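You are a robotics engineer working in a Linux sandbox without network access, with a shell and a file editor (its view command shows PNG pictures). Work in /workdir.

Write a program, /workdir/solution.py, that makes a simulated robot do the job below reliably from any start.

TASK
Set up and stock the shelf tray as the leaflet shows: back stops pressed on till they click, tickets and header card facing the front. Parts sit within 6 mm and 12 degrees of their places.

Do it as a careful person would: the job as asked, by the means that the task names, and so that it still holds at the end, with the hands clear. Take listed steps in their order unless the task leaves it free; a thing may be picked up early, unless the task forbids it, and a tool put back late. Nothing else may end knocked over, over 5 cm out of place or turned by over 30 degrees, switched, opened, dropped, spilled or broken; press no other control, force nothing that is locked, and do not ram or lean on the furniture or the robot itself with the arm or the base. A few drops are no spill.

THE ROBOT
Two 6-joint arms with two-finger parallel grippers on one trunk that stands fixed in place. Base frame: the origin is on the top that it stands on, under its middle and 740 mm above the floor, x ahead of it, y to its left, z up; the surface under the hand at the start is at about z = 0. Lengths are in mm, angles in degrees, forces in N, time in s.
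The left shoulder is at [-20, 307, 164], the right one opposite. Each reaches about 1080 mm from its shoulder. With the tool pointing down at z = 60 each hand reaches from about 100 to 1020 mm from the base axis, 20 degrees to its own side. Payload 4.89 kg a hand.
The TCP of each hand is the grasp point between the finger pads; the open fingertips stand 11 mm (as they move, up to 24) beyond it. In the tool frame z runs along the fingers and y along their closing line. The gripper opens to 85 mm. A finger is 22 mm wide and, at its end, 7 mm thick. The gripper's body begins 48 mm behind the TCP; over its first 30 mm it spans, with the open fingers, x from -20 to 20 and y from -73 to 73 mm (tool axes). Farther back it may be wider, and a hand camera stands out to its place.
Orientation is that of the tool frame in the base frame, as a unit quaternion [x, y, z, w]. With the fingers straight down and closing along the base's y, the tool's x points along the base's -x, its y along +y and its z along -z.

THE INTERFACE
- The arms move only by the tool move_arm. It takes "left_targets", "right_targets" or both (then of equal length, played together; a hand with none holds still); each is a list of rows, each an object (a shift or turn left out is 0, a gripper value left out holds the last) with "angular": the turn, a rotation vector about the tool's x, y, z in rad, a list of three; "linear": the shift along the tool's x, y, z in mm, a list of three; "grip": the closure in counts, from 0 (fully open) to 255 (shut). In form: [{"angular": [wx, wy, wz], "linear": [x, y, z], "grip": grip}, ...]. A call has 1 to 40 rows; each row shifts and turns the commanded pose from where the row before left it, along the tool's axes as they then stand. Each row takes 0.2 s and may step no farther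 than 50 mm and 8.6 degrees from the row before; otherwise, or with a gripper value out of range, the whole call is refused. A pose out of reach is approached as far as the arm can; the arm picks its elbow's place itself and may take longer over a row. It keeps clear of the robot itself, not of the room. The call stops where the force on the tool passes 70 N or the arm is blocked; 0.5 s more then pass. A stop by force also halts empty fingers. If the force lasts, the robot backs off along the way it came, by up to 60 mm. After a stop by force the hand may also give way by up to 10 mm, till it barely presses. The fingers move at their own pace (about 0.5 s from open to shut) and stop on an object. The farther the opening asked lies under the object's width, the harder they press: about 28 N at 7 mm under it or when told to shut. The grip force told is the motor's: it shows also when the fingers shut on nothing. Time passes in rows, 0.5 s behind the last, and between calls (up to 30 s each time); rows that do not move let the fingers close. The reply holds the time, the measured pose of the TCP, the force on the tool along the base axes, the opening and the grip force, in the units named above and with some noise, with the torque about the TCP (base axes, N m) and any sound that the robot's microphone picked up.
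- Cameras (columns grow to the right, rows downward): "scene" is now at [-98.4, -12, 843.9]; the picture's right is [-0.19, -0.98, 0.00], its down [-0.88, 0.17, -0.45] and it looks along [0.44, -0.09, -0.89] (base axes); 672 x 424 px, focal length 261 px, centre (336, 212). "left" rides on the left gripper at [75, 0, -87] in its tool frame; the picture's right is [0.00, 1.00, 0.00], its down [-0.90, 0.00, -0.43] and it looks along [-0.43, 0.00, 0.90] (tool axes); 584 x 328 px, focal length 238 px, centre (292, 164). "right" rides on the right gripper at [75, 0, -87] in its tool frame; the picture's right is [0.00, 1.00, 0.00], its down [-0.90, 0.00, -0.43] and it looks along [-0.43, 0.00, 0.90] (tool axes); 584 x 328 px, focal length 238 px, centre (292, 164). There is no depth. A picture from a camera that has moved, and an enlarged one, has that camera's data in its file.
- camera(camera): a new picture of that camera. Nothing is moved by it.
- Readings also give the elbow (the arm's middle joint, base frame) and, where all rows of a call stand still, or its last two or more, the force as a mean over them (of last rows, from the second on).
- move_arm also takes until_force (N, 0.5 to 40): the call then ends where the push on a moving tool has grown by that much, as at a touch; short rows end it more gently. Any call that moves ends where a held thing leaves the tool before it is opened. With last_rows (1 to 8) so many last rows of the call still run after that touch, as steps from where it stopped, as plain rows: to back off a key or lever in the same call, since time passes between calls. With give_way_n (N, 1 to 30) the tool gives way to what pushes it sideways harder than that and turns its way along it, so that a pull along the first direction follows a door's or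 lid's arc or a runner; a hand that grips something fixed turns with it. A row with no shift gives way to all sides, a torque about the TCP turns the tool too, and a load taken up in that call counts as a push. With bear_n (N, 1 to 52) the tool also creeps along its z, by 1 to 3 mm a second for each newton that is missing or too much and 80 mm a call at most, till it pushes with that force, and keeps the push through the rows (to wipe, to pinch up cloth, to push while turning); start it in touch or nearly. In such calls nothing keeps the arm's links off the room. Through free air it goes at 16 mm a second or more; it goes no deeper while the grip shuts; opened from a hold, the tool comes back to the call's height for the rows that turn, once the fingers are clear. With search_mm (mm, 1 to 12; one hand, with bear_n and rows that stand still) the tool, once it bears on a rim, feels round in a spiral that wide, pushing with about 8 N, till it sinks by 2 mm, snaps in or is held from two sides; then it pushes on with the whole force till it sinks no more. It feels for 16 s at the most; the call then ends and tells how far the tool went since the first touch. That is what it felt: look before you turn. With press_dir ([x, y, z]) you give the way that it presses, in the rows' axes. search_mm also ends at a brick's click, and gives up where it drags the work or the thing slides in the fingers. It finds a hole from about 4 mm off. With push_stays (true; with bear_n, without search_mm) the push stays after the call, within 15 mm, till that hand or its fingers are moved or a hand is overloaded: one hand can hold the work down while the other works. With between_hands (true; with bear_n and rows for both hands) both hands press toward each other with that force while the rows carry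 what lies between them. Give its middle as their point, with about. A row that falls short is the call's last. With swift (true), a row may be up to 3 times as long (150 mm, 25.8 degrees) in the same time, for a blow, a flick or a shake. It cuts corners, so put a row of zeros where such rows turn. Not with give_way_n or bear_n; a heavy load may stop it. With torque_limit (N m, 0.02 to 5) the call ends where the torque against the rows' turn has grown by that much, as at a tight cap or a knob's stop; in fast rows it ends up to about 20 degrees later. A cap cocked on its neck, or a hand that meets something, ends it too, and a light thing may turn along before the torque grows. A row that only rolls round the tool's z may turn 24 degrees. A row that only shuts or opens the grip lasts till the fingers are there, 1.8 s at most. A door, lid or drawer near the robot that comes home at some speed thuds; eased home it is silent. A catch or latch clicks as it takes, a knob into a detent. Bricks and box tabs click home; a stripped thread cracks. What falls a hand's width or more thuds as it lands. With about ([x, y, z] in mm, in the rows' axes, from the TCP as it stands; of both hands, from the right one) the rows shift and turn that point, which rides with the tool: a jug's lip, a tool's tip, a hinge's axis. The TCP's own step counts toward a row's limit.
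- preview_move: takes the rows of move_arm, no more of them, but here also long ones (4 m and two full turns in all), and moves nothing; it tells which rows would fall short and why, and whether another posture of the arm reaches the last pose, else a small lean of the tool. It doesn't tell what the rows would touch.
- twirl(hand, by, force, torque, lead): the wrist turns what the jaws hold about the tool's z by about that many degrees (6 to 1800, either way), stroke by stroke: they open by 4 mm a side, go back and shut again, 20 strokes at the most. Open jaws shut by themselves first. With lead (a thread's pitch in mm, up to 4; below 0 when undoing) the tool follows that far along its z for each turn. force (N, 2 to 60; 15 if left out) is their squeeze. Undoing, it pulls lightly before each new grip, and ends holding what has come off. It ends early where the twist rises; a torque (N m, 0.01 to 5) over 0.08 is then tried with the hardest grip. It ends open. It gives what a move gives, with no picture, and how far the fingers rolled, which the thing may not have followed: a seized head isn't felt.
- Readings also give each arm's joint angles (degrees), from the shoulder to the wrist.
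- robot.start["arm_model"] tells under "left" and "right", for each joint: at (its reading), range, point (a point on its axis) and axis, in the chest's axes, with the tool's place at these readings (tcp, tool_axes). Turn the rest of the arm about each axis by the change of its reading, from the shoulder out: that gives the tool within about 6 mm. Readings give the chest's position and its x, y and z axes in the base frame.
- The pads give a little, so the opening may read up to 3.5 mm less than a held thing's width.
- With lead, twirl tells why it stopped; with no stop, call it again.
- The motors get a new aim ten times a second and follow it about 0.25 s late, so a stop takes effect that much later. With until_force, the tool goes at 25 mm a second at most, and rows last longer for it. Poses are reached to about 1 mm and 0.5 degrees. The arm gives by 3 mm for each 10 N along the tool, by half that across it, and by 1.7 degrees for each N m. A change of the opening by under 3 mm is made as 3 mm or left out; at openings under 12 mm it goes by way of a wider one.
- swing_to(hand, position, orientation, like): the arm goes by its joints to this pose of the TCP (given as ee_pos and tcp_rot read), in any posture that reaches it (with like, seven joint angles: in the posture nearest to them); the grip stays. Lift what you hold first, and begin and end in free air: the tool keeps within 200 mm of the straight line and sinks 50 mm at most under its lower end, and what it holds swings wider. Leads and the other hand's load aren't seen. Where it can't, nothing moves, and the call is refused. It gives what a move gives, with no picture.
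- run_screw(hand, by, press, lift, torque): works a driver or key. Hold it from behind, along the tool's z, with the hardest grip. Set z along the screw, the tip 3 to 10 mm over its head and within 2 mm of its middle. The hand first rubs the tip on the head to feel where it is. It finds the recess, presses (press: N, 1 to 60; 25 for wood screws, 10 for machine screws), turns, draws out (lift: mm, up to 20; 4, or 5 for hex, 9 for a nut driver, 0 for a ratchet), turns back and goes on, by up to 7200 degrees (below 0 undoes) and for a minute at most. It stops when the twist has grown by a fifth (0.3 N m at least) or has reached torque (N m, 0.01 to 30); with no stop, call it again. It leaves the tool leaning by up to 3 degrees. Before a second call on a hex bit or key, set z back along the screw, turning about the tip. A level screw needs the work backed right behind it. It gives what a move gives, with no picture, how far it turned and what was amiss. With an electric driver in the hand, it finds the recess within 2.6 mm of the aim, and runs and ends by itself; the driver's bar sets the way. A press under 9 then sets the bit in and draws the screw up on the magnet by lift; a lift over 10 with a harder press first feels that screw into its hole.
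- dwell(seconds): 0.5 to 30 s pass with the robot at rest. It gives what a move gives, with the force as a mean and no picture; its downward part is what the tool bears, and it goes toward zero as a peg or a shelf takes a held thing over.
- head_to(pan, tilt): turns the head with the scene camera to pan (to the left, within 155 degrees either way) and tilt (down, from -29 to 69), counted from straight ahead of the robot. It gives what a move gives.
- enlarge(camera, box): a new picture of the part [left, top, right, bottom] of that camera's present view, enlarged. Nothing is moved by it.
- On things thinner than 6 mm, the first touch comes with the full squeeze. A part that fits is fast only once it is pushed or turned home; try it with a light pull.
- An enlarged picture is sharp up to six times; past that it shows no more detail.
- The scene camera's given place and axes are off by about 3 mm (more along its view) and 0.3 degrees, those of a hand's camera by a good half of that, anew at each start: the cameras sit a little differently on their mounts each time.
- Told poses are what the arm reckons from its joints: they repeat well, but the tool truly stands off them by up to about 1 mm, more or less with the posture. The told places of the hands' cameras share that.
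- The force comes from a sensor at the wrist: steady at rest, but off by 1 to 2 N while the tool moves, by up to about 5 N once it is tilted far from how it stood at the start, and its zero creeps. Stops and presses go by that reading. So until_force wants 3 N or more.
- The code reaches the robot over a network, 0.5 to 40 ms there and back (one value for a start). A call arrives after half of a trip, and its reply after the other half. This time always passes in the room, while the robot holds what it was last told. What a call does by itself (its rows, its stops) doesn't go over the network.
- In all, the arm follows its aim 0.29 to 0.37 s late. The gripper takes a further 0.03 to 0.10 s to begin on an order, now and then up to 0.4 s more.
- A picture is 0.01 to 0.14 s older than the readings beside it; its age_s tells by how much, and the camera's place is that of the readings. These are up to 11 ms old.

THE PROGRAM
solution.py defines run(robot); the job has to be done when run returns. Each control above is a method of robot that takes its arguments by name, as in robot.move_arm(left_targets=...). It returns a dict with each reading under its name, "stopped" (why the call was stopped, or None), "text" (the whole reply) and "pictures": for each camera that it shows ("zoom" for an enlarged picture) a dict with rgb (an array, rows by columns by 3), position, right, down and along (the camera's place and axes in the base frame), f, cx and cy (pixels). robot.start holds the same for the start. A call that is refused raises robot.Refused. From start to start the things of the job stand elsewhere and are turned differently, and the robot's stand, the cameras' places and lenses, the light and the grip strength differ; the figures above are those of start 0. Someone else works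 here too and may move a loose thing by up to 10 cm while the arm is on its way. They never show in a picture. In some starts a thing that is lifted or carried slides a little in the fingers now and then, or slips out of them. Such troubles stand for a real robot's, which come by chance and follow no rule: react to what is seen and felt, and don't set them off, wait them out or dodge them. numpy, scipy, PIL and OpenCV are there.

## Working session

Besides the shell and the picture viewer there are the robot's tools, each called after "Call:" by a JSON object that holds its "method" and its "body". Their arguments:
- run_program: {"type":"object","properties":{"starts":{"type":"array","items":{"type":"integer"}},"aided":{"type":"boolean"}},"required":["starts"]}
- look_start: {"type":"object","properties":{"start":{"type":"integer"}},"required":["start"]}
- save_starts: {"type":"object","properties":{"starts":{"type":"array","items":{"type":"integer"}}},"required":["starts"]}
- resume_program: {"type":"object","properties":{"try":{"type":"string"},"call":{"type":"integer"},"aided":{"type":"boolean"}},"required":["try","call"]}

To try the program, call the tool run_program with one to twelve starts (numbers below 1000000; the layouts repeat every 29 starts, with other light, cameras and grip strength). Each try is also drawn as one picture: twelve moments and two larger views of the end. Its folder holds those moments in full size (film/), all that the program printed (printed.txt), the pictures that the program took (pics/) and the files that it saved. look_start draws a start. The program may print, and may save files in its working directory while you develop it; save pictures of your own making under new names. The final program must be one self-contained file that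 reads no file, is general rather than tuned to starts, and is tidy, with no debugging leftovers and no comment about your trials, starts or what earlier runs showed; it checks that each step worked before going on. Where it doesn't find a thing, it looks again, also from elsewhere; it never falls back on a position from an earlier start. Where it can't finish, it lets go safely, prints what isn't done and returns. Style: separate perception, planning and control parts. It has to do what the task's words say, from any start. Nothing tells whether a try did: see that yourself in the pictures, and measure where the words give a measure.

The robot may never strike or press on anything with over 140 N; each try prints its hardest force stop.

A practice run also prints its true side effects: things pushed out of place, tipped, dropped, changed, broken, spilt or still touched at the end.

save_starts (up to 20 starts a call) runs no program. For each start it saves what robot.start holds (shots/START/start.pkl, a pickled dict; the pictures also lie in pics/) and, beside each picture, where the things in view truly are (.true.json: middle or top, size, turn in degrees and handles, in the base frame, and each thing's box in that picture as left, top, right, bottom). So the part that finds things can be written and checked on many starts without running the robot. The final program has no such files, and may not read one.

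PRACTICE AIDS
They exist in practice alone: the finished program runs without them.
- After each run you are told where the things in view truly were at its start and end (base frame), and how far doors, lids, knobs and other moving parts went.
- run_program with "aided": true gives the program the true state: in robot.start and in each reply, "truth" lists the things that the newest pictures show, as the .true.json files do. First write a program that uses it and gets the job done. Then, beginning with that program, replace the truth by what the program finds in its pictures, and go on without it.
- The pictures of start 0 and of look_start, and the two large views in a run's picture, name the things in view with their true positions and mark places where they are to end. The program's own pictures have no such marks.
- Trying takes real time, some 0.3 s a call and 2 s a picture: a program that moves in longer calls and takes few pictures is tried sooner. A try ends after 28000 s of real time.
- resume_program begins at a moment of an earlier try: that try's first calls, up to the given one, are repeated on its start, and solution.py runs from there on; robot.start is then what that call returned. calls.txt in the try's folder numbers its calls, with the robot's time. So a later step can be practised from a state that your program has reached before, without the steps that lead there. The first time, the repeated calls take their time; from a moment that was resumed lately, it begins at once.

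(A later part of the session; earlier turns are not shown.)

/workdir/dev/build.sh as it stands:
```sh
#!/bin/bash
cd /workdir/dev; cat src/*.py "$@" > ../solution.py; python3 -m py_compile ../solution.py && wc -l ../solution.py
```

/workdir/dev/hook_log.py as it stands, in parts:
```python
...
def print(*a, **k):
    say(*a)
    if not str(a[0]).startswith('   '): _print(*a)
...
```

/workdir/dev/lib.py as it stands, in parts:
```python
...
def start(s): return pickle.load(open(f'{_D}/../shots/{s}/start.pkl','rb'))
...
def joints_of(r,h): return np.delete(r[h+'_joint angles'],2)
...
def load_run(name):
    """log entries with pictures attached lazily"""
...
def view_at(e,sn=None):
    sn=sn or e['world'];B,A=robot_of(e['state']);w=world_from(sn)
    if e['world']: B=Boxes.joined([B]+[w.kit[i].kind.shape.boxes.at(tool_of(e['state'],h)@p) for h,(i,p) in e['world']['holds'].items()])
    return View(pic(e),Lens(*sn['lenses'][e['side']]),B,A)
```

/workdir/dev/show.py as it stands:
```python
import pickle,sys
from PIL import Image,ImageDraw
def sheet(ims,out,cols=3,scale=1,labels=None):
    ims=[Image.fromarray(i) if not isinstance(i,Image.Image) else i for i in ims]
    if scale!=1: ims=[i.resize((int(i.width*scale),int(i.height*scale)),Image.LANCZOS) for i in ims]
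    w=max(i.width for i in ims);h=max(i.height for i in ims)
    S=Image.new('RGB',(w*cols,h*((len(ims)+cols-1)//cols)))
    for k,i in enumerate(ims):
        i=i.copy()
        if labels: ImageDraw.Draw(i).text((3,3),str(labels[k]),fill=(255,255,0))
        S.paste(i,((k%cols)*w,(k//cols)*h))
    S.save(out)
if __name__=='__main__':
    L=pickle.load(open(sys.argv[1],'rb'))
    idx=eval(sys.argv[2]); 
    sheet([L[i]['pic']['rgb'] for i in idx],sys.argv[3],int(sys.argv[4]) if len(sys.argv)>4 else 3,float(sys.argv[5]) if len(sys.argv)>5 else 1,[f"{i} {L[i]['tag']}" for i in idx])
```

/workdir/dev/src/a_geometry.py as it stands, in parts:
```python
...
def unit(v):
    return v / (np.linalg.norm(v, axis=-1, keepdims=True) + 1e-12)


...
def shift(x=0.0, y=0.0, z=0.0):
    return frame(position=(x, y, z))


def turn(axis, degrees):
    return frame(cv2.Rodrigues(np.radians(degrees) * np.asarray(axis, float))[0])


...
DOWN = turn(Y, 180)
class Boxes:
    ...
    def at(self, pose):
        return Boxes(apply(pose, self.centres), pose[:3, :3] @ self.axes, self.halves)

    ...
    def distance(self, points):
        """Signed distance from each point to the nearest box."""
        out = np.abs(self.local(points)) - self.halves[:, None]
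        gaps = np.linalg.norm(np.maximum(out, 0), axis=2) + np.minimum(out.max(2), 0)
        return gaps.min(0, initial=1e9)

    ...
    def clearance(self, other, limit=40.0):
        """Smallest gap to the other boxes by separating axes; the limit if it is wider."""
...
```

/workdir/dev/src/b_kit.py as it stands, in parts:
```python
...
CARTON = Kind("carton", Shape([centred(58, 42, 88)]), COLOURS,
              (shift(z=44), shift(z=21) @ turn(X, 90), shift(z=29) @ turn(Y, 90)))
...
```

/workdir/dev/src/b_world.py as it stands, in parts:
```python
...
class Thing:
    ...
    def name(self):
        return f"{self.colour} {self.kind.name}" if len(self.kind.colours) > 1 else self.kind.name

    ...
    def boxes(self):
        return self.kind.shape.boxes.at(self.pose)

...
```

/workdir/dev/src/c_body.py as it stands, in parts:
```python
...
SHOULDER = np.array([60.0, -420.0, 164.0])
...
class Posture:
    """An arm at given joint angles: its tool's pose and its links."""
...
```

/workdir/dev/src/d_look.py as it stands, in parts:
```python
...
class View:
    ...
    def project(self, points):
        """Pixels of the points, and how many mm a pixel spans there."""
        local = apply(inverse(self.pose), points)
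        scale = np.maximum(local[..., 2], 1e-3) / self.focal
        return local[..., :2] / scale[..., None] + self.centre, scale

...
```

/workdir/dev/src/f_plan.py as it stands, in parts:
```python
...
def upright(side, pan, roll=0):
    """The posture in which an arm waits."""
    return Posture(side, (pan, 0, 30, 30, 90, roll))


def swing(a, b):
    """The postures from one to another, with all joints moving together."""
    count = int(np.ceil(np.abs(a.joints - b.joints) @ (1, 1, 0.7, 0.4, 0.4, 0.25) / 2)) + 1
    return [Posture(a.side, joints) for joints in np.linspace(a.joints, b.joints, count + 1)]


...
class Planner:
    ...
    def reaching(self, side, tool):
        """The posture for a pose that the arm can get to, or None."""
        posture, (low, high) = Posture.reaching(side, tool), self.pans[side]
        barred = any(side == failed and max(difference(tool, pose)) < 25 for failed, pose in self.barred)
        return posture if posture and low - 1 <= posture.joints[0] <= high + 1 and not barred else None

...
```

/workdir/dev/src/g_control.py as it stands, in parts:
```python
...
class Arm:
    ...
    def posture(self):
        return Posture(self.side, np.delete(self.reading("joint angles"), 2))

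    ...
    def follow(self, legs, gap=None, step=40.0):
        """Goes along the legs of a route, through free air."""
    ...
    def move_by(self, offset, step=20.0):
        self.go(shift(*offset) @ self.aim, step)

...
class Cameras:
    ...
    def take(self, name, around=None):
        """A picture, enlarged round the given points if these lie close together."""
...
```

Call:
{"method": "run_program", "body": {"starts": [14]}}

```text
start 14: the program ran to its end; ended at 137 s after 44 calls; force stops 0; side effects: none; picture: runs/016_start14/film.png
truly, at the start (base frame, mm): shelf tray plate middle [328.0, 100.0, 18.0], turned -90.0 degrees; lane divider middle [261.0, 294.0, 36.0], turned -8.0 degrees; lane divider middle [265.0, 328.0, 36.0], turned -8.0 degrees; lane divider middle [270.0, 362.0, 36.0], turned -8.0 degrees; lane divider middle [275.0, 395.0, 36.0], turned -8.0 degrees; front fence middle [473.0, 84.0, 26.0], turned -87.0 degrees; header card middle [450.0, -217.0, 73.0], turned -90.0 degrees; mini liner carton middle [359.0, -170.0, 44.0], turned -81.0 degrees; purple price ticket middle [266.0, -247.0, 24.0], turned -93.0 degrees; cotton swab carton middle [83.0, -83.0, 44.0], turned 178.0 degrees; green price ticket middle [274.0, -97.0, 24.0], turned -93.0 degrees; fabric plaster carton middle [631.0, -126.0, 44.0], turned -8.0 degrees; red price ticket middle [270.0, -172.0, 24.0], turned -93.0 degrees; shelf tray leaflet middle [618.0, 156.0, 133.0], turned -90.0 degrees; ticket card box middle [713.0, 700.0, 38.0], turned -97.0 degrees; fence holder middle [473.0, 84.0, 10.0], turned -87.0 degrees
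truly, at the end (base frame, mm): shelf tray plate middle [328.0, 100.0, 18.0], turned -90.0 degrees; lane divider middle [261.0, 294.0, 36.0], turned -8.0 degrees; lane divider middle [265.0, 328.0, 36.0], turned -8.0 degrees; lane divider middle [270.0, 362.0, 36.0], turned -8.0 degrees; lane divider middle [275.0, 395.0, 36.0], turned -8.0 degrees; front fence middle [473.0, 84.0, 26.0], turned -87.0 degrees; header card middle [450.0, -217.0, 73.0], turned -90.0 degrees; mini liner carton middle [359.0, -170.0, 44.0], turned -81.0 degrees; purple price ticket middle [266.0, -247.0, 24.0], turned -93.0 degrees; cotton swab carton middle [83.0, -83.0, 44.0], turned 178.0 degrees; green price ticket middle [274.0, -97.0, 24.0], turned -93.0 degrees; fabric plaster carton middle [631.0, -126.0, 44.0], turned -8.0 degrees; red price ticket middle [270.0, -172.0, 24.0], turned -93.0 degrees; back stop middle [159.0, 506.0, 8.0], turned -67.0 degrees; back stop middle [265.0, 503.0, 8.0], turned 31.0 degrees; back stop middle [335.0, 492.0, 36.0], turned -87.0 degrees
```

```bash
cd /workdir/dev; cat > sh1.py <<'EOF'
from lib import *
from show import sheet
R=load_run('016_start14');ims=[]
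for e in R['pics'][-3:]:
    v=view_at(e);p=Posture('right',joints_of(e['state'],'right'));im=cv2.resize(v.rgb,None,fx=1.5,fy=1.5,interpolation=cv2.INTER_CUBIC)
    for k,(c,r) in enumerate(zip(p.links.centres[:13],p.links.radii[:13])):
        if k not in (5,10): continue
        d=unit(c-v.eye);a=unit(np.cross(d,Z));b=np.cross(d,a);t=np.linspace(0,6.3,60)[:,None]
        q,_=v.project(c+r*(np.cos(t)*a+np.sin(t)*b));cv2.polylines(im,[(q*1.5).astype(np.int32)],True,(255,0,0) if k==5 else (0,255,0),1)
    ims.append(im)
sheet(ims,'/tmp/s.png',2)
EOF
python3 sh1.py
```

```text
(no output)
```

View /tmp/s.png

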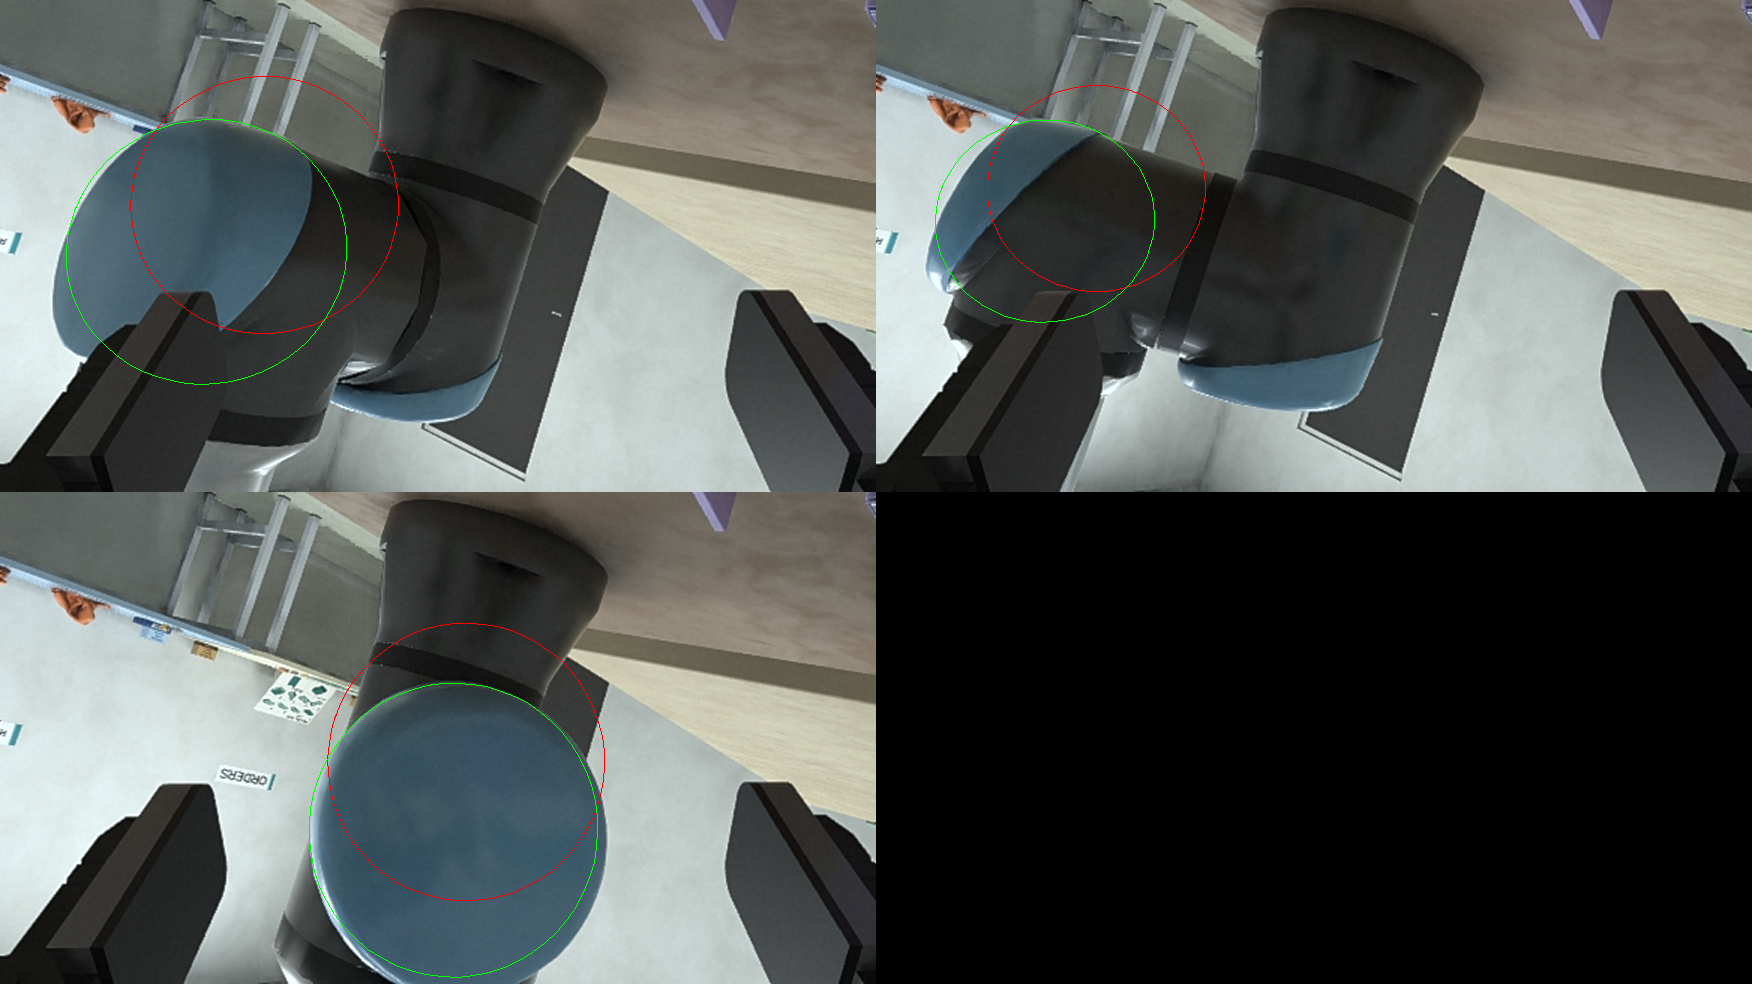

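```bash
cd /workdir/dev; cat > hook_x.py <<'EOF'
def MAIN(job):
    for side, arm in job.arms.items():
        arm.move_by(80 * Z); arm.follow([[p.tool for p in swing(arm.posture, upright(side, arm.posture.joints[0] if side=='right' else 20, 0))]])
    arm=job.arms['right']; spy=arm.robot; name='fabric plaster carton' if spy.start['right_ee_pos'][0]<300 else 'mini liner carton'
    l=job.arms['left']; l.follow([[p.tool for p in swing(l.posture, Posture.reaching('left',shift(380,-100,330)@turn(Z,215)@DOWN))]])
    def note(j):
        arm.follow([[p.tool for p in swing(arm.posture, Posture('right',j))]],step=15); job.cameras.take('left')
        t=next((t for t in spy.truth if t['name']==name),None)
        if t:
            B=CARTON.shape.boxes.at(shift(*t['centre'])@turn(Z,t['yaw'])@turn(X,t['tilt']));p=arm.posture
            print(p.joints[:2],t['centre'],t['yaw'],t['tilt'],'clear %.1f'%p.links[5:6].clearance(B))
    lift=0 if name[0]=='f' else 40
    for pan in (-10,-16,-20,-23,-26,-29,-32,-36,-40,-45,-50,-56,-62,-70)[0 if lift==0 else 6:]:
        note((pan,lift,30,30+lift,90,0))
    if lift:
        for lift in (30,20,10,0,-10,-20): note((pan,lift,40,40+lift,90,0))
EOF
./build.sh hook_log.py hook_x.py
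```

```text
2012 ../solution.py
```

Call:
{"method": "run_program", "body": {"starts": [3,17], "aided": true}}

```text
start 3: the program ran to its end; ended at 36 s after 33 calls; force stops 0; side effects: st pack2 is still touched; picture: runs/017_start3/film.png
truly, at the start (base frame, mm): shelf tray plate middle [257.0, -105.0, 18.0], turned -49.0 degrees; lane divider middle [301.0, 105.0, 36.0], turned -1.0 degrees; lane divider middle [302.0, 139.0, 36.0], turned -1.0 degrees; lane divider middle [302.0, 173.0, 36.0], turned -1.0 degrees; lane divider middle [302.0, 207.0, 36.0], turned -1.0 degrees; front fence middle [482.0, -55.0, 26.0], turned -101.0 degrees; header card middle [525.0, -422.0, 73.0], turned -99.0 degrees; mini liner carton middle [187.0, -494.0, 44.0], turned -66.0 degrees; purple price ticket middle [266.0, -508.0, 24.0], turned -94.0 degrees; cotton swab carton middle [391.0, -554.0, 44.0], turned -155.0 degrees; green price ticket middle [277.0, -358.0, 24.0], turned -94.0 degrees; fabric plaster carton middle [170.0, -321.0, 44.0], turned -147.0 degrees; red price ticket middle [272.0, -433.0, 24.0], turned -94.0 degrees; back stop middle [95.0, 148.0, 8.0], turned -164.0 degrees; back stop middle [422.0, 179.0, 36.0], turned -103.0 degrees; back stop middle [418.0, 284.0, 36.0], turned -71.0 degrees
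truly, at the end (base frame, mm): shelf tray plate middle [257.0, -105.0, 18.0], turned -49.0 degrees; lane divider middle [301.0, 105.0, 36.0], turned -1.0 degrees; lane divider middle [302.0, 139.0, 36.0], turned -1.0 degrees; lane divider middle [302.0, 173.0, 36.0], turned -1.0 degrees; lane divider middle [302.0, 207.0, 36.0], turned -1.0 degrees; front fence middle [482.0, -55.0, 26.0], turned -101.0 degrees; header card middle [525.0, -422.0, 73.0], turned -99.0 degrees; mini liner carton middle [187.0, -494.0, 44.0], turned -66.0 degrees; purple price ticket middle [266.0, -508.0, 24.0], turned -94.0 degrees; cotton swab carton middle [391.0, -554.0, 44.0], turned -155.0 degrees; green price ticket middle [277.0, -358.0, 24.0], turned -94.0 degrees; fabric plaster carton middle [209.0, -439.0, 44.0], turned 169.0 degrees; back stop middle [95.0, 148.0, 8.0], turned -164.0 degrees; back stop middle [422.0, 179.0, 36.0], turned -103.0 degrees; back stop middle [418.0, 284.0, 36.0], turned -71.0 degrees; fence holder middle [482.0, -55.0, 10.0], turned -101.0 degrees
[-10.    0.3] [170.0, -321.0, 44.0] -147.0 0 clear 14.0
[-16.1   0.3] [170.0, -321.0, 44.0] -147.0 0 clear 4.0
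[-19.8  -0.1] [172.0, -323.0, 44.0] -147.0 0 clear 0.3
[-23.   -0.2] [176.0, -328.0, 44.0] -149.0 0 clear -0.6
[-26.1   0.1] [181.0, -333.0, 44.0] -151.0 0 clear -0.9
[-29.   -0.1] [185.0, -340.0, 44.0] -154.0 0 clear -0.6
[-32.2   0.1] [189.0, -347.0, 44.0] -157.0 0 clear -0.7
[-36.1  -0.1] [194.0, -356.0, 44.0] -161.0 0 clear -0.6
[-40.1   0. ] [199.0, -365.0, 44.0] -165.0 0 clear -0.7
[-45.3   0. ] [203.0, -378.0, 44.0] -170.0 0 clear -0.6
[-49.9  -0.1] [207.0, -389.0, 44.0] -174.0 0 clear -0.7
[-56.1  -0.1] [209.0, -405.0, 44.0] -179.0 0 clear -0.4
[-62.1   0.1] [210.0, -420.0, 44.0] 175.0 0 clear -0.8
[-69.9   0.1] [209.0, -439.0, 44.0] 169.0 0 clear -1.1

start 17: the program ran to its end; ended at 56 s after 34 calls; force stops 0; side effects: none; picture: runs/017_start17/film.png
truly, at the start (base frame, mm): shelf tray plate middle [309.0, -28.0, 18.0], turned 92.0 degrees; lane divider middle [395.0, 181.0, 36.0], turned -17.0 degrees; lane divider middle [405.0, 213.0, 36.0], turned -17.0 degrees; lane divider middle [415.0, 246.0, 36.0], turned -17.0 degrees; lane divider middle [425.0, 278.0, 36.0], turned -17.0 degrees; front fence middle [473.0, -6.0, 26.0], turned -99.0 degrees; header card middle [539.0, -287.0, 73.0], turned -120.0 degrees; purple price ticket middle [269.0, -374.0, 24.0], turned -91.0 degrees; cotton swab carton middle [401.0, -451.0, 44.0], turned 99.0 degrees; green price ticket middle [272.0, -225.0, 24.0], turned -91.0 degrees; fabric plaster carton middle [342.0, -277.0, 44.0], turned -171.0 degrees; red price ticket middle [270.0, -299.0, 24.0], turned -91.0 degrees; back stop middle [229.0, 411.0, 8.0], turned -131.0 degrees; back stop middle [194.0, 323.0, 36.0], turned -117.0 degrees; back stop middle [453.0,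 416.0, 36.0], turned -50.0 degrees; shelf tray leaflet middle [667.0, 74.0, 133.0], turned -95.0 degrees
truly, at the end (base frame, mm): shelf tray plate middle [309.0, -28.0, 18.0], turned 92.0 degrees; lane divider middle [395.0, 181.0, 36.0], turned -17.0 degrees; lane divider middle [405.0, 213.0, 36.0], turned -17.0 degrees; lane divider middle [415.0, 246.0, 36.0], turned -17.0 degrees; lane divider middle [425.0, 278.0, 36.0], turned -17.0 degrees; front fence middle [473.0, -6.0, 26.0], turned -99.0 degrees; header card middle [539.0, -287.0, 73.0], turned -120.0 degrees; mini liner carton middle [199.0, -451.0, 44.0], turned 149.0 degrees; purple price ticket middle [269.0, -374.0, 24.0], turned -91.0 degrees; cotton swab carton middle [401.0, -451.0, 44.0], turned 99.0 degrees; green price ticket middle [272.0, -225.0, 24.0], turned -91.0 degrees; fabric plaster carton middle [342.0, -277.0, 44.0], turned -171.0 degrees; red price ticket middle [270.0, -299.0, 24.0], turned -91.0 degrees; back stop middle [229.0, 411.0, 8.0], turned -131.0 degrees; back stop middle [194.0, 323.0, 36.0], turned -117.0 degrees; back stop middle [453.0, 416.0, 36.0], turned -50.0 degrees
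[-32.   40.2] [187.0, -371.0, 44.0] 174.0 0 clear 23.6
[-36.1  40.1] [187.0, -371.0, 44.0] 174.0 0 clear 16.8
[-40.   39.8] [187.0, -372.0, 44.0] 174.0 0 clear 11.3
[-45.  40.] [191.0, -382.0, 44.0] 170.0 0 clear 10.8
[-50.   39.8] [195.0, -394.0, 44.0] 166.0 0 clear 11.4
[-56.1  40. ] [197.0, -408.0, 44.0] 160.0 0 clear 11.2
[-62.1  40.1] [198.0, -422.0, 44.0] 155.0 0 clear 11.2
[-70.   39.5] [197.0, -441.0, 44.0] 148.0 0 clear 11.1
[-70.   29.6] [198.0, -444.0, 44.0] 149.0 0 clear 8.8
[-69.9  20.2] [198.0, -445.0, 44.0] 149.0 0 clear 5.5
[-69.9  10.1] [199.0, -447.0, 44.0] 149.0 0 clear 2.9
[-69.9   0.2] [199.0, -448.0, 44.0] 149.0 0 clear 0.3
[-69.7  -9.9] [199.0, -448.0, 44.0] 149.0 0 clear -1.9
[-70.8 -20.4] [199.0, -451.0, 44.0] 149.0 0 clear -3.0
```

```bash
cd /workdir/dev; cat > sh2.py <<'EOF'
from lib import *
import re
rows=[]
for s,skip in ((3,2),(17,2)):
    L=[l for l in open(f'../runs/017_start{s}/printed.txt') if 'clear' in l][skip:]
    for l in L:
        v=[float(x) for x in re.findall(r'-?\d+\.?\d*',l)];rows.append(v[:6])
rows=np.array(rows);prev=np.roll(rows,1,0);moved=np.abs(rows-prev)[:,2:4].max(1)>0
def res(p,mode):
    out=[]
    for pan,lift,x,y,z,yaw in rows:
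        pan,lift=np.radians([pan,lift]);ah=np.array([np.cos(pan),np.sin(pan),0]);asd=np.array([-np.sin(pan),np.cos(pan),0]);up=np.sin(lift)*ah+np.cos(lift)*Z
        B=CARTON.shape.boxes.at(shift(x,y,z)@turn(Z,yaw))
        c=SHOULDER+p[0]*asd-p[1]*up
        pts=np.array([c-asd*t for t in np.linspace(0,p[3] if mode else 0,8)])
        out.append(B.distance(pts).min()-p[2])
    return np.array(out)[moved]
for mode in (0,1):
    r=least_squares(res,[138,15,70,40],args=(mode,));print(r.x.round(1),res(r.x,mode).round(1))
EOF
python3 sh2.py
```

```text
[96.1  5.3 83.2 40. ] [ 0.4 -0.3 -0.2 -0.3 -0.5 -0.3  0.1 -0.1  0.3 -0.  -0.1 -0.4 -0.2 -0.3
  0.1  0.  -0.   0.   0.4  0.1  0.6  0.5  0.2]
[ 80.3   5.3  83.2 -15.8] [ 0.4 -0.3 -0.2 -0.3 -0.5 -0.3  0.1 -0.1  0.3 -0.  -0.1 -0.4 -0.2 -0.3
  0.1  0.  -0.   0.   0.4  0.1  0.6  0.5  0.2]
```

```bash
cd /workdir/dev; python3 - <<'EOF'
from lib import *
R=load_run('014_start12')
for l in open('../runs/014_start12/printed.txt'):
    if 'hardest' in l: print(l[:60],l[-70:],end='')
prev=None
for e in R['log']:
    if e['name']=='move_arm' and e['side']=='left':
        j=joints_of(e['state'],'left');print(e['n'],e['tag'],j,end=' ')
        if prev is not None:
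            best=[]
            for p in swing(Posture('left',prev),Posture('left',j)):
                pan,lift=np.radians(p.joints[:2]);ah=np.array([np.cos(pan),np.sin(pan),0]);asd=np.array([-np.sin(pan),np.cos(pan),0]);up=np.sin(lift)*ah+np.cos(lift)*Z
                c=SHOULDER+96*asd+425*up
                best.append((round(-c[1]+83),round((p.links.centres[7:,1]+p.links.radii[7:]).max()),round(-(SHOULDER+96*asd)[1]+83)))
            print(np.max(best,0))
        prev=j
EOF
```

```text
#14 t21 l follow<travel<survey [301.4, 100.3, 400.3] F[0.3,  ething, up to 59 N | hardest press of base, trunk or arm so far: 59 N
#16 t25 l follow<travel<survey [91.1, 96.6, 686.4] F[0.0, 0. ething, up to 58 N | hardest press of base, trunk or arm so far: 59 N
#17 t28 r follow<travel<survey [330.3, -519.7, 399.9] F[0.5,  0.05, -0.01] g85.3  hardest press of base, trunk or arm so far: 59 N
#19 t31 r follow<travel<survey [329.3, -200.2, 400.4] F[0.3, 06, 0.0, 0.0] g85.3  hardest press of base, trunk or arm so far: 59 N
#21 t38 r follow<travel<survey [299.9, -100.1, 400.2] F[-0.4 -0.08, -0.03] g85.3  hardest press of base, trunk or arm so far: 59 N
#23 t38 l set_gap<calibrate [91.0, 96.6, 686.4] F[0.1, 0.0,  0, 0.01, 0.0] g85.3  hardest press of base, trunk or arm so far: 59 N
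#24 t45 r follow<travel<calibrate [249.0, -156.2, 686.7] F[0  0.01, -0.01] g85.3  hardest press of base, trunk or arm so far: 59 N
#25 t51 l follow<travel<calibrate [250.1, -204.2, 230.1] F[- , -0.05, 0.0] g85.3  hardest press of base, trunk or arm so far: 59 N
#27 t55 l follow<travel<calibrate [249.8, -204.2, 130.7] F[- -0.05, -0.01] g85.3  hardest press of base, trunk or arm so far: 59 N
#29 t59 l follow<travel<calibrate [249.9, -203.8, 229.4] F[- -0.04, -0.03] g85.3  hardest press of base, trunk or arm so far: 59 N
#31 t62 l follow<travel<calibrate [250.0, -204.9, 130.2] F[-  -0.04, 0.02] g85.3  hardest press of base, trunk or arm so far: 59 N
#33 t65 r set_gap<calibrate [249.2, -156.1, 686.5] F[0.1, 1.  0.01, -0.02] g85.3  hardest press of base, trunk or arm so far: 59 N
#34 t72 l follow<travel<calibrate [91.9, 97.8, 685.9] F[-0.3 -0.03, -0.01] g85.3  hardest press of base, trunk or arm so far: 59 N
#35 t77 r follow<travel<calibrate [248.8, -204.7, 230.1] F[- -0.13, -0.01] g85.3  hardest press of base, trunk or arm so far: 59 N
#37 t81 r follow<travel<calibrate [249.5, -204.1, 130.5] F[0 -0.03, -0.01] g85.3  hardest press of base, trunk or arm so far: 59 N
#39 t85 r follow<travel<calibrate [249.3, -203.6, 230.0] F[- -0.04, -0.01] g85.3  hardest press of base, trunk or arm so far: 59 N
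#41 t89 r follow<travel<calibrate [249.6, -203.6, 130.2] F[0  -0.01, 0.01] g85.3  hardest press of base, trunk or arm so far: 59 N
#43 t95 r follow<travel<pick [249.6, -156.5, 686.1] F[-0.1,  , -0.04, 0.0] g85.3  hardest press of base, trunk or arm so far: 59 N
#44 t100 l follow<travel<pick [440.8, 124.1, 158.7] F[-0.5,  , -0.09, 0.0] g20.4  hardest press of base, trunk or arm so far: 59 N
#46 t105 l descend<pick [440.6, 124.8, 67.1] F[-0.5, -0.4, 0 -0.08, -0.01] g20.4  hardest press of base, trunk or arm so far: 59 N
#47 t106 l set_gap<pick [440.6, 124.7, 67.0] F[-0.6, -0.6, 0  -0.08, -0.01] g8.0  hardest press of base, trunk or arm so far: 59 N
#48 t108 l follow<go<rise<pick [440.3, 124.7, 97.2] F[-0.5,   -0.08, -0.01] g8.0  hardest press of base, trunk or arm so far: 59 N
#50 t112 l follow<travel<put [283.7, -269.2, 109.4] F[-0.5,   -0.09, -0.01] g8.0  hardest press of base, trunk or arm so far: 59 N
#52 t113 l descend<put [284.6, -270.7, 93.0] F[0.6, 0.0, 0.0 0, 0.08, 0.01] g8.0  hardest press of base, trunk or arm so far: 59 N
#53 t116 l descend<put [284.9, -269.7, 83.9] F[-0.5, 0.1, 0. sked; the commanded pose now lies on the row's line, as far along as 
#54 t120 l descend<put [285.3, -269.5, 79.2] F[-3.3, 11.3, 3  g8.0  heard: snap | hardest press of base, trunk or arm so far: 59 N
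#55 t121 l put [285.3, -269.5, 79.2] F[0.6, 2.7, 1.0] T[0.12 , -0.03, 0.01] g8.0  hardest press of base, trunk or arm so far: 59 N
#56 t122 l set_gap<put [284.8, -270.0, 79.3] F[-0.7, -0.1, 0 , -0.1, 0.01] g13.7  hardest press of base, trunk or arm so far: 59 N
#57 t125 l follow<go<rise<put [284.5, -269.6, 159.1] F[-0.2, -0.03, -0.03] g13.7  hardest press of base, trunk or arm so far: 59 N
#59 t132 l follow<travel<pick [92.6, 97.1, 686.9] F[-0.4, 0. -0.07, -0.01] g13.7  hardest press of base, trunk or arm so far: 59 N
#60 t137 r follow<travel<pick [258.4, 211.4, 158.3] F[0.3, 0 , 0.0, -0.02] g21.2  hardest press of base, trunk or arm so far: 59 N
#62 t142 r descend<pick [258.6, 211.7, 69.0] F[0.0, 0.6, 0.3  -0.03, 0.01] g21.2  hardest press of base, trunk or arm so far: 59 N
#63 t143 r set_gap<pick [258.6, 211.7, 68.9] F[-0.2, 0.6, 0. , -0.06, 0.01] g8.0  hardest press of base, trunk or arm so far: 59 N
#64 t145 r follow<go<rise<pick [258.3, 211.3, 98.6] F[-0.2,   -0.04, -0.01] g8.0  hardest press of base, trunk or arm so far: 59 N
#66 t150 r follow<travel<put [250.2, -203.9, 115.6] F[0.0, 0  -0.02, -0.01] g8.0  hardest press of base, trunk or arm so far: 59 N
#68 t152 r descend<put [249.2, -204.3, 94.8] F[-0.1, 1.0, 0. 6, -0.03, 0.0] g8.0  hardest press of base, trunk or arm so far: 59 N
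#69 t155 r descend<put [249.2, -204.2, 82.1] F[0.1, 1.1, 0.7 asked; the commanded pose now lies on the row's line, as far along as
#70 t158 r descend<put [249.6, -203.7, 80.8] F[-0.7, 1.0, 1. s much as was asked; the commanded pose now lies on the row's line, a
#71 t159 r put [249.5, -203.8, 80.8] F[0.8, 4.0, -0.2] T[-0. , -0.08, 0.02] g8.0  hardest press of base, trunk or arm so far: 59 N
#72 t160 r set_gap<put [249.3, -204.9, 80.7] F[0.0, 0.9, 0.4  -0.01, 0.01] g13.7  hardest press of base, trunk or arm so far: 59 N
#73 t163 r follow<go<rise<put [248.8, -204.5, 160.7] F[-0.5,  -0.08, 0.01] g13.7  hardest press of base, trunk or arm so far: 59 N
#75 t166 r follow<travel<pick [147.3, 71.2, 157.9] F[0.3, 0. , 0.04, 0.03] g20.8  hardest press of base, trunk or arm so far: 59 N
#77 t171 r descend<pick [147.1, 71.2, 67.7] F[-0.2, 0.8, 0.2 -0.05, -0.01] g20.8  hardest press of base, trunk or arm so far: 59 N
#78 t172 r set_gap<pick [147.1, 71.2, 67.6] F[-0.2, 0.7, 0.3  -0.03, -0.01] g8.0  hardest press of base, trunk or arm so far: 59 N
#79 t174 r follow<go<rise<pick [147.1, 71.0, 97.9] F[-0.7, 1  -0.11, -0.01] g8.0  hardest press of base, trunk or arm so far: 59 N
#81 t178 r follow<travel<put [213.8, -139.0, 114.5] F[0.2, 1 14, 0.02, 0.0] g8.0  hardest press of base, trunk or arm so far: 59 N
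#83 t180 r descend<put [215.1, -138.6, 93.7] F[0.3, 1.2, -0. , 0.04, -0.02] g8.0  hardest press of base, trunk or arm so far: 59 N
#84 t183 r descend<put [214.5, -139.0, 81.0] F[-0.1, 0.5, 0. asked; the commanded pose now lies on the row's line, as far along as
#85 t187 r descend<put [214.2, -138.9, 79.9] F[-0.4, 0.1, 0. s much as was asked; the commanded pose now lies on the row's line, a
#86 t188 r put [214.2, -138.9, 79.9] F[-1.2, -0.2, 0.4] T[-0 , -0.08, 0.02] g8.0  hardest press of base, trunk or arm so far: 59 N
#87 t189 r set_gap<put [214.2, -138.9, 79.8] F[-0.3, 0.8, 0. -0.07, -0.01] g13.7  hardest press of base, trunk or arm so far: 59 N
#88 t191 r follow<go<rise<put [214.5, -138.6, 159.2] F[-0.2, -0.04, -0.01] g13.7  hardest press of base, trunk or arm so far: 59 N
#90 t197 r follow<travel<pick [255.7, 15.5, 154.7] F[-0.2, 1 , -0.03, 0.0] g16.8  hardest press of base, trunk or arm so far: 59 N
#92 t201 r descend<pick [255.7, 15.7, 65.2] F[-0.2, 0.4, 0.2  -0.07, 0.02] g16.8  hardest press of base, trunk or arm so far: 59 N
#93 t202 r set_gap<pick [255.7, 15.7, 65.3] F[-0.1, 0.3, 0.6 , -0.05, 0.01] g4.0  hardest press of base, trunk or arm so far: 59 N
#94 t204 r follow<go<rise<pick [255.6, 15.6, 95.1] F[-0.2, 0 , -0.03, 0.01] g4.0  hardest press of base, trunk or arm so far: 59 N
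#96 t208 r follow<travel<put [276.0, -316.3, 158.2] F[-0.4,   -0.05, -0.01] g4.0  hardest press of base, trunk or arm so far: 59 N
#98 t212 r descend<put [276.3, -316.6, 86.4] F[-0.6, 1.0, 0. 4, -0.1, 0.01] g4.0  hardest press of base, trunk or arm so far: 59 N
#99 t215 r descend<put [275.6, -316.6, 69.2] F[-0.1, 0.9, 0. asked; the commanded pose now lies on the row's line, as far along as
#100 t216 r set_gap<put [275.6, -316.6, 69.2] F[0.1, 0.8, 0. 11, 0.0, 0.0] g14.1  hardest press of base, trunk or arm so far: 59 N
#101 t219 r follow<go<rise<put [275.0, -316.5, 148.6] F[-0.3 -0.05, -0.01] g14.1  hardest press of base, trunk or arm so far: 59 N
#103 t223 r follow<travel<pick [252.1, 49.7, 155.7] F[0.2, 0  0.02, -0.01] g16.8  hardest press of base, trunk or arm so far: 59 N
#105 t228 r descend<pick [253.3, 49.6, 64.5] F[-0.7, 0.7, -0  -0.12, 0.02] g16.8  hardest press of base, trunk or arm so far: 59 N
#106 t229 r set_gap<pick [253.3, 49.6, 64.6] F[-0.5, 0.6, 0. 1, -0.1, 0.02] g4.0  hardest press of base, trunk or arm so far: 59 N
#107 t231 r follow<go<rise<pick [253.3, 49.7, 94.6] F[-0.8,   -0.11, -0.02] g4.0  hardest press of base, trunk or arm so far: 59 N
#109 t234 r follow<travel<put [240.2, -251.9, 158.5] F[0.4,  08, 0.05, 0.0] g4.0  hardest press of base, trunk or arm so far: 59 N
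#111 t238 r descend<put [241.4, -251.1, 86.3] F[-0.3, 1.0, - , -0.04, 0.01] g4.0  hardest press of base, trunk or arm so far: 59 N
#112 t241 r descend<put [241.3, -250.6, 68.5] F[0.0, 0.6, 0. asked; the commanded pose now lies on the row's line, as far along as
#113 t242 r set_gap<put [241.3, -250.6, 68.5] F[-0.1, 0.7, -  -0.02, 0.01] g14.1  hardest press of base, trunk or arm so far: 59 N
#114 t245 r follow<go<rise<put [240.8, -251.4, 149.0] F[-0.5 , -0.09, 0.0] g14.1  hardest press of base, trunk or arm so far: 59 N
#116 t249 r follow<travel<pick [249.0, 83.6, 154.3] F[-0.3,   -0.09, 0.01] g16.8  hardest press of base, trunk or arm so far: 59 N
#118 t253 r descend<pick [248.9, 82.8, 64.4] F[0.0, 0.8, -0. -0.02, -0.01] g16.8  hardest press of base, trunk or arm so far: 59 N
#119 t254 r set_gap<pick [248.9, 82.8, 64.5] F[0.2, 0.5, 0.4 07, 0.03, 0.0] g4.0  hardest press of base, trunk or arm so far: 59 N
#120 t256 r follow<go<rise<pick [248.9, 82.7, 94.6] F[-0.1,   -0.02, -0.02] g4.0  hardest press of base, trunk or arm so far: 59 N
#122 t259 r follow<travel<put [205.5, -186.4, 158.1] F[0.0,  , -0.02, 0.01] g4.0  hardest press of base, trunk or arm so far: 59 N
#124 t263 r descend<put [205.7, -186.4, 87.0] F[-0.1, 0.5, - , -0.03, 0.03] g4.0  hardest press of base, trunk or arm so far: 59 N
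#125 t267 r descend<put [205.6, -186.1, 68.5] F[-0.4, 0.5, 0 asked; the commanded pose now lies on the row's line, as far along as
#126 t268 r set_gap<put [205.5, -186.1, 68.4] F[-0.6, 0.5, 0  -0.11, 0.01] g14.1  hardest press of base, trunk or arm so far: 59 N
#127 t270 r follow<go<rise<put [204.8, -186.3, 148.3] F[0.0,  -0.01, 0.01] g14.1  hardest press of base, trunk or arm so far: 59 N
#129 t274 r follow<travel<pick [244.8, 117.2, 153.9] F[-0.5,  -0.08, 0.01] g16.8  hardest press of base, trunk or arm so far: 59 N
#131 t278 r descend<pick [245.8, 116.6, 64.6] F[-0.4, 0.2, 0  -0.09, 0.01] g16.8  hardest press of base, trunk or arm so far: 59 N
#132 t279 r set_gap<pick [245.8, 116.6, 64.6] F[-0.6, 0.4, 0 , -0.11, 0.01] g4.0  hardest press of base, trunk or arm so far: 59 N
#133 t281 r follow<go<rise<pick [245.5, 116.4, 95.3] F[-0.3,  -0.06, -0.03] g4.0  hardest press of base, trunk or arm so far: 59 N
#135 t284 r follow<travel<put [170.7, -120.5, 158.0] F[-0.2,  -0.04, -0.02] g4.0  hardest press of base, trunk or arm so far: 59 N
#137 t287 r descend<put [170.3, -120.9, 98.6] F[-0.5, 0.6, 0 9, -0.06, 0.0] g4.0  hardest press of base, trunk or arm so far: 59 N
#138 t290 r descend<put [169.6, -121.2, 90.2] F[-0.4, 0.2, - sked; the commanded pose now lies on the row's line, as far along as 
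#139 t291 r set_gap<put [169.6, -121.2, 90.2] F[-0.3, 0.9, 0 -0.06, -0.02] g14.1  hardest press of base, trunk or arm so far: 59 N
#140 t293 r follow<go<rise<put [169.6, -121.1, 170.2] F[0.0, 0, 0.0, 0.01] g14.1  hardest press of base, trunk or arm so far: 59 N
#142 t298 r follow<travel<pick [457.3, -279.3, 140.4] F[-0.2  -0.05, 0.01] g16.8  hardest press of base, trunk or arm so far: 59 N
#144 t303 r descend<pick [457.2, -278.5, 51.1] F[0.3, 0.3, 0 , 0.03, 0.01] g16.8  hardest press of base, trunk or arm so far: 59 N
#145 t304 r set_gap<pick [457.1, -278.5, 51.0] F[0.0, 0.4, 0 6, 0.02, 0.04] g4.0  hardest press of base, trunk or arm so far: 59 N
#146 t306 r follow<go<rise<pick [457.0, -278.5, 81.3] F[-0.5 7, -0.08, 0.0] g4.0  hardest press of base, trunk or arm so far: 59 N
#148 t308 r follow<travel<put [304.8, -175.3, 114.1] F[0.6,  , 0.06, -0.02] g4.0  hardest press of base, trunk or arm so far: 59 N
#150 t311 r descend<put [304.5, -174.0, 72.9] F[-0.5, 0.2, - , -0.08, 0.01] g4.0  hardest press of base, trunk or arm so far: 59 N
#151 t315 r descend<put [304.4, -174.3, 55.0] F[0.0, -0.1, 0 asked; the commanded pose now lies on the row's line, as far along as
#152 t316 r set_gap<put [304.4, -174.3, 55.0] F[-0.2, 0.0, -  -0.05, 0.01] g14.1  hardest press of base, trunk or arm so far: 59 N
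#153 t318 r follow<go<rise<put [304.6, -174.0, 134.7] F[0.0,  0.01, -0.02] g14.1  hardest press of base, trunk or arm so far: 59 N
#155 t322 r follow<travel<pick [420.9, -560.0, 186.0] F[-0.1 , -0.03, 0.0] g54.8  hardest press of base, trunk or arm so far: 59 N
#157 t326 r descend<pick [421.1, -560.2, 96.0] F[-0.1, 0.1,   -0.02, 0.02] g54.8  hardest press of base, trunk or arm so far: 59 N
#158 t327 r set_gap<pick [421.2, -560.2, 96.5] F[-0.1, 0.3,  -0.03, -0.02] g39.9  hardest press of base, trunk or arm so far: 59 N
#159 t329 r follow<go<rise<pick [421.0, -559.9, 126.1] F[-0. -0.04, -0.03] g39.9  hardest press of base, trunk or arm so far: 59 N
#161 t333 r follow<travel<put [314.0, -254.1, 203.9] F[-0.4, , -0.08, 0.0] g39.9  hardest press of base, trunk or arm so far: 59 N
#163 t338 r descend<put [314.3, -254.1, 113.5] F[-0.3, 0.8,   -0.07, 0.01] g39.9  hardest press of base, trunk or arm so far: 59 N
#164 t340 r descend<put [314.6, -254.1, 108.4] F[-0.5, 0.7,  sked; the commanded pose now lies on the row's line, as far along as 
#165 t341 r set_gap<put [314.6, -254.1, 108.4] F[-0.4, 0.7,  -0.07, -0.02] g48.1  hardest press of base, trunk or arm so far: 59 N
#166 t343 r follow<go<rise<put [314.3, -254.1, 188.3] F[-0.7 -0.12, -0.01] g48.1  hardest press of base, trunk or arm so far: 59 N
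#168 t347 r follow<travel<pick [405.2, -653.4, 186.2] F[-0.9 , -0.13, 0.0] g54.8  hardest press of base, trunk or arm so far: 59 N
#170 t351 r descend<pick [405.4, -653.1, 96.8] F[-0.3, 0.3,  -0.03, -0.01] g54.8  hardest press of base, trunk or arm so far: 59 N
#171 t352 r set_gap<pick [405.4, -652.9, 97.3] F[-1.0, 1.1,  -0.04, -0.03] g39.7  hardest press of base, trunk or arm so far: 59 N
#172 t354 r follow<go<rise<pick [405.5, -653.0, 126.4] F[0.1 -0.01, -0.04] g39.7  hardest press of base, trunk or arm so far: 59 N
#174 t359 r follow<travel<put [278.9, -188.2, 217.7] F[-0.3, -0.06, -0.01] g39.7  hardest press of base, trunk or arm so far: 59 N
#176 t364 r descend<put [279.3, -188.4, 115.3] F[-0.2, 0.3,   -0.06, 0.01] g39.7  hardest press of base, trunk or arm so far: 59 N
#177 t367 r descend<put [279.5, -188.5, 109.7] F[-0.8, 0.0,  sked; the commanded pose now lies on the row's line, as far along as 
#178 t368 r set_gap<put [279.4, -188.5, 109.6] F[-0.7, -0.2, -0.12, -0.01] g48.3  hardest press of base, trunk or arm so far: 59 N
#179 t370 r follow<go<rise<put [279.2, -188.5, 189.0] F[-0.2 , -0.05, 0.0] g48.3  hardest press of base, trunk or arm so far: 59 N
#181 t375 r follow<travel<pick [117.5, -600.5, 172.9] F[-0.4 -0.05, -0.01] g70.3  hardest press of base, trunk or arm so far: 59 N
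#183 t379 r descend<pick [116.9, -601.5, 116.7] F[-1.0, 0.1, -0.18, -0.01] g70.3  hardest press of base, trunk or arm so far: 59 N
#184 t380 r set_gap<pick [116.9, -601.5, 116.6] F[-0.8, 0.2, -0.14, -0.02] g45.6  hardest press of base, trunk or arm so far: 59 N
#186 t381 r set_gap<recover [116.9, -601.5, 116.6] F[-0.7, 0 -0.13, -0.02] g70.3  hardest press of base, trunk or arm so far: 59 N
#187 t382 r follow<go<rise<recover [117.4, -600.9, 176.3] F[  0.02, -0.02] g70.3  hardest press of base, trunk or arm so far: 59 N
1 follow<survey [ 0.   0.1 29.8 30.  89.9  0. ] 10 follow<travel<survey [ -6.  -21.5  96.7  60.4  91.5  -5.8] [407 498 408]
12 follow<travel<survey [ 14.  -14.2  91.9  63.2  86.6  13.6] [435 504 410]
14 follow<travel<survey [  42.1  -15.5   97.7   86.8  104.1 -108.3] [508 568 432]
16 follow<travel<survey [60.3  0.  30.  30.  90.3  0.1] [508 568 455]
23 set_gap<calibrate [60.3  0.1 29.9 29.9 90.2  0.1] [455 487 455]
25 follow<travel<calibrate [  61.1   21.6   81.1  102.6   89.8 -118.6] [455 487 457]
27 follow<travel<calibrate [ 61.2  26.1  90.1 116.1  89.8 -28.8] [320 463 457]
29 follow<travel<calibrate [ 61.2  21.4  81.7 103.4  90.1  61.4] [321 463 457]
31 follow<travel<calibrate [ 61.3  26.2  90.  116.2  90.1 151.3] [321 463 457]
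34 follow<travel<calibrate [59.9 -0.5 30.8 30.5 90.  -0.2] [458 491 457]
44 follow<travel<pick [ 21.7   2.6 116.1 118.7  90.  -23.2] [458 491 455]
46 descend<pick [ 21.7  10.9 123.1 134.   90.1 -23.3] [407 474 414]
47 set_gap<pick [ 21.7  10.9 123.1 134.   90.1 -23.3] [384 450 414]
48 follow<go<rise<pick [ 21.7   7.7 121.2 128.9  90.1 -23.2] [393 460 414]
50 follow<travel<put [ 61.4  36.3  77.  113.4  90.1  -0.7] [393 463 457]
52 descend<put [ 61.4  37.4  77.7 115.3  90.1  -0.7] [236 463 457]
53 descend<put [ 61.3  37.9  78.4 116.4  90.1  -0.7] [230 463 457]
54 descend<put [ 61.3  38.3  78.5 116.7  90.1  -0.7] [228 463 457]
55 put [ 61.3  38.2  78.6 116.8  90.1  -0.7] [226 463 457]
56 set_gap<put [ 61.3  38.3  78.4 116.7  90.1  -0.7] [226 463 457]
57 follow<go<rise<put [ 61.3  34.1  73.  107.   90.1  -0.7] [248 463 457]
59 follow<travel<pick [60.   0.1 29.7 29.8 90.1 -0.2] [454 487 457]
```

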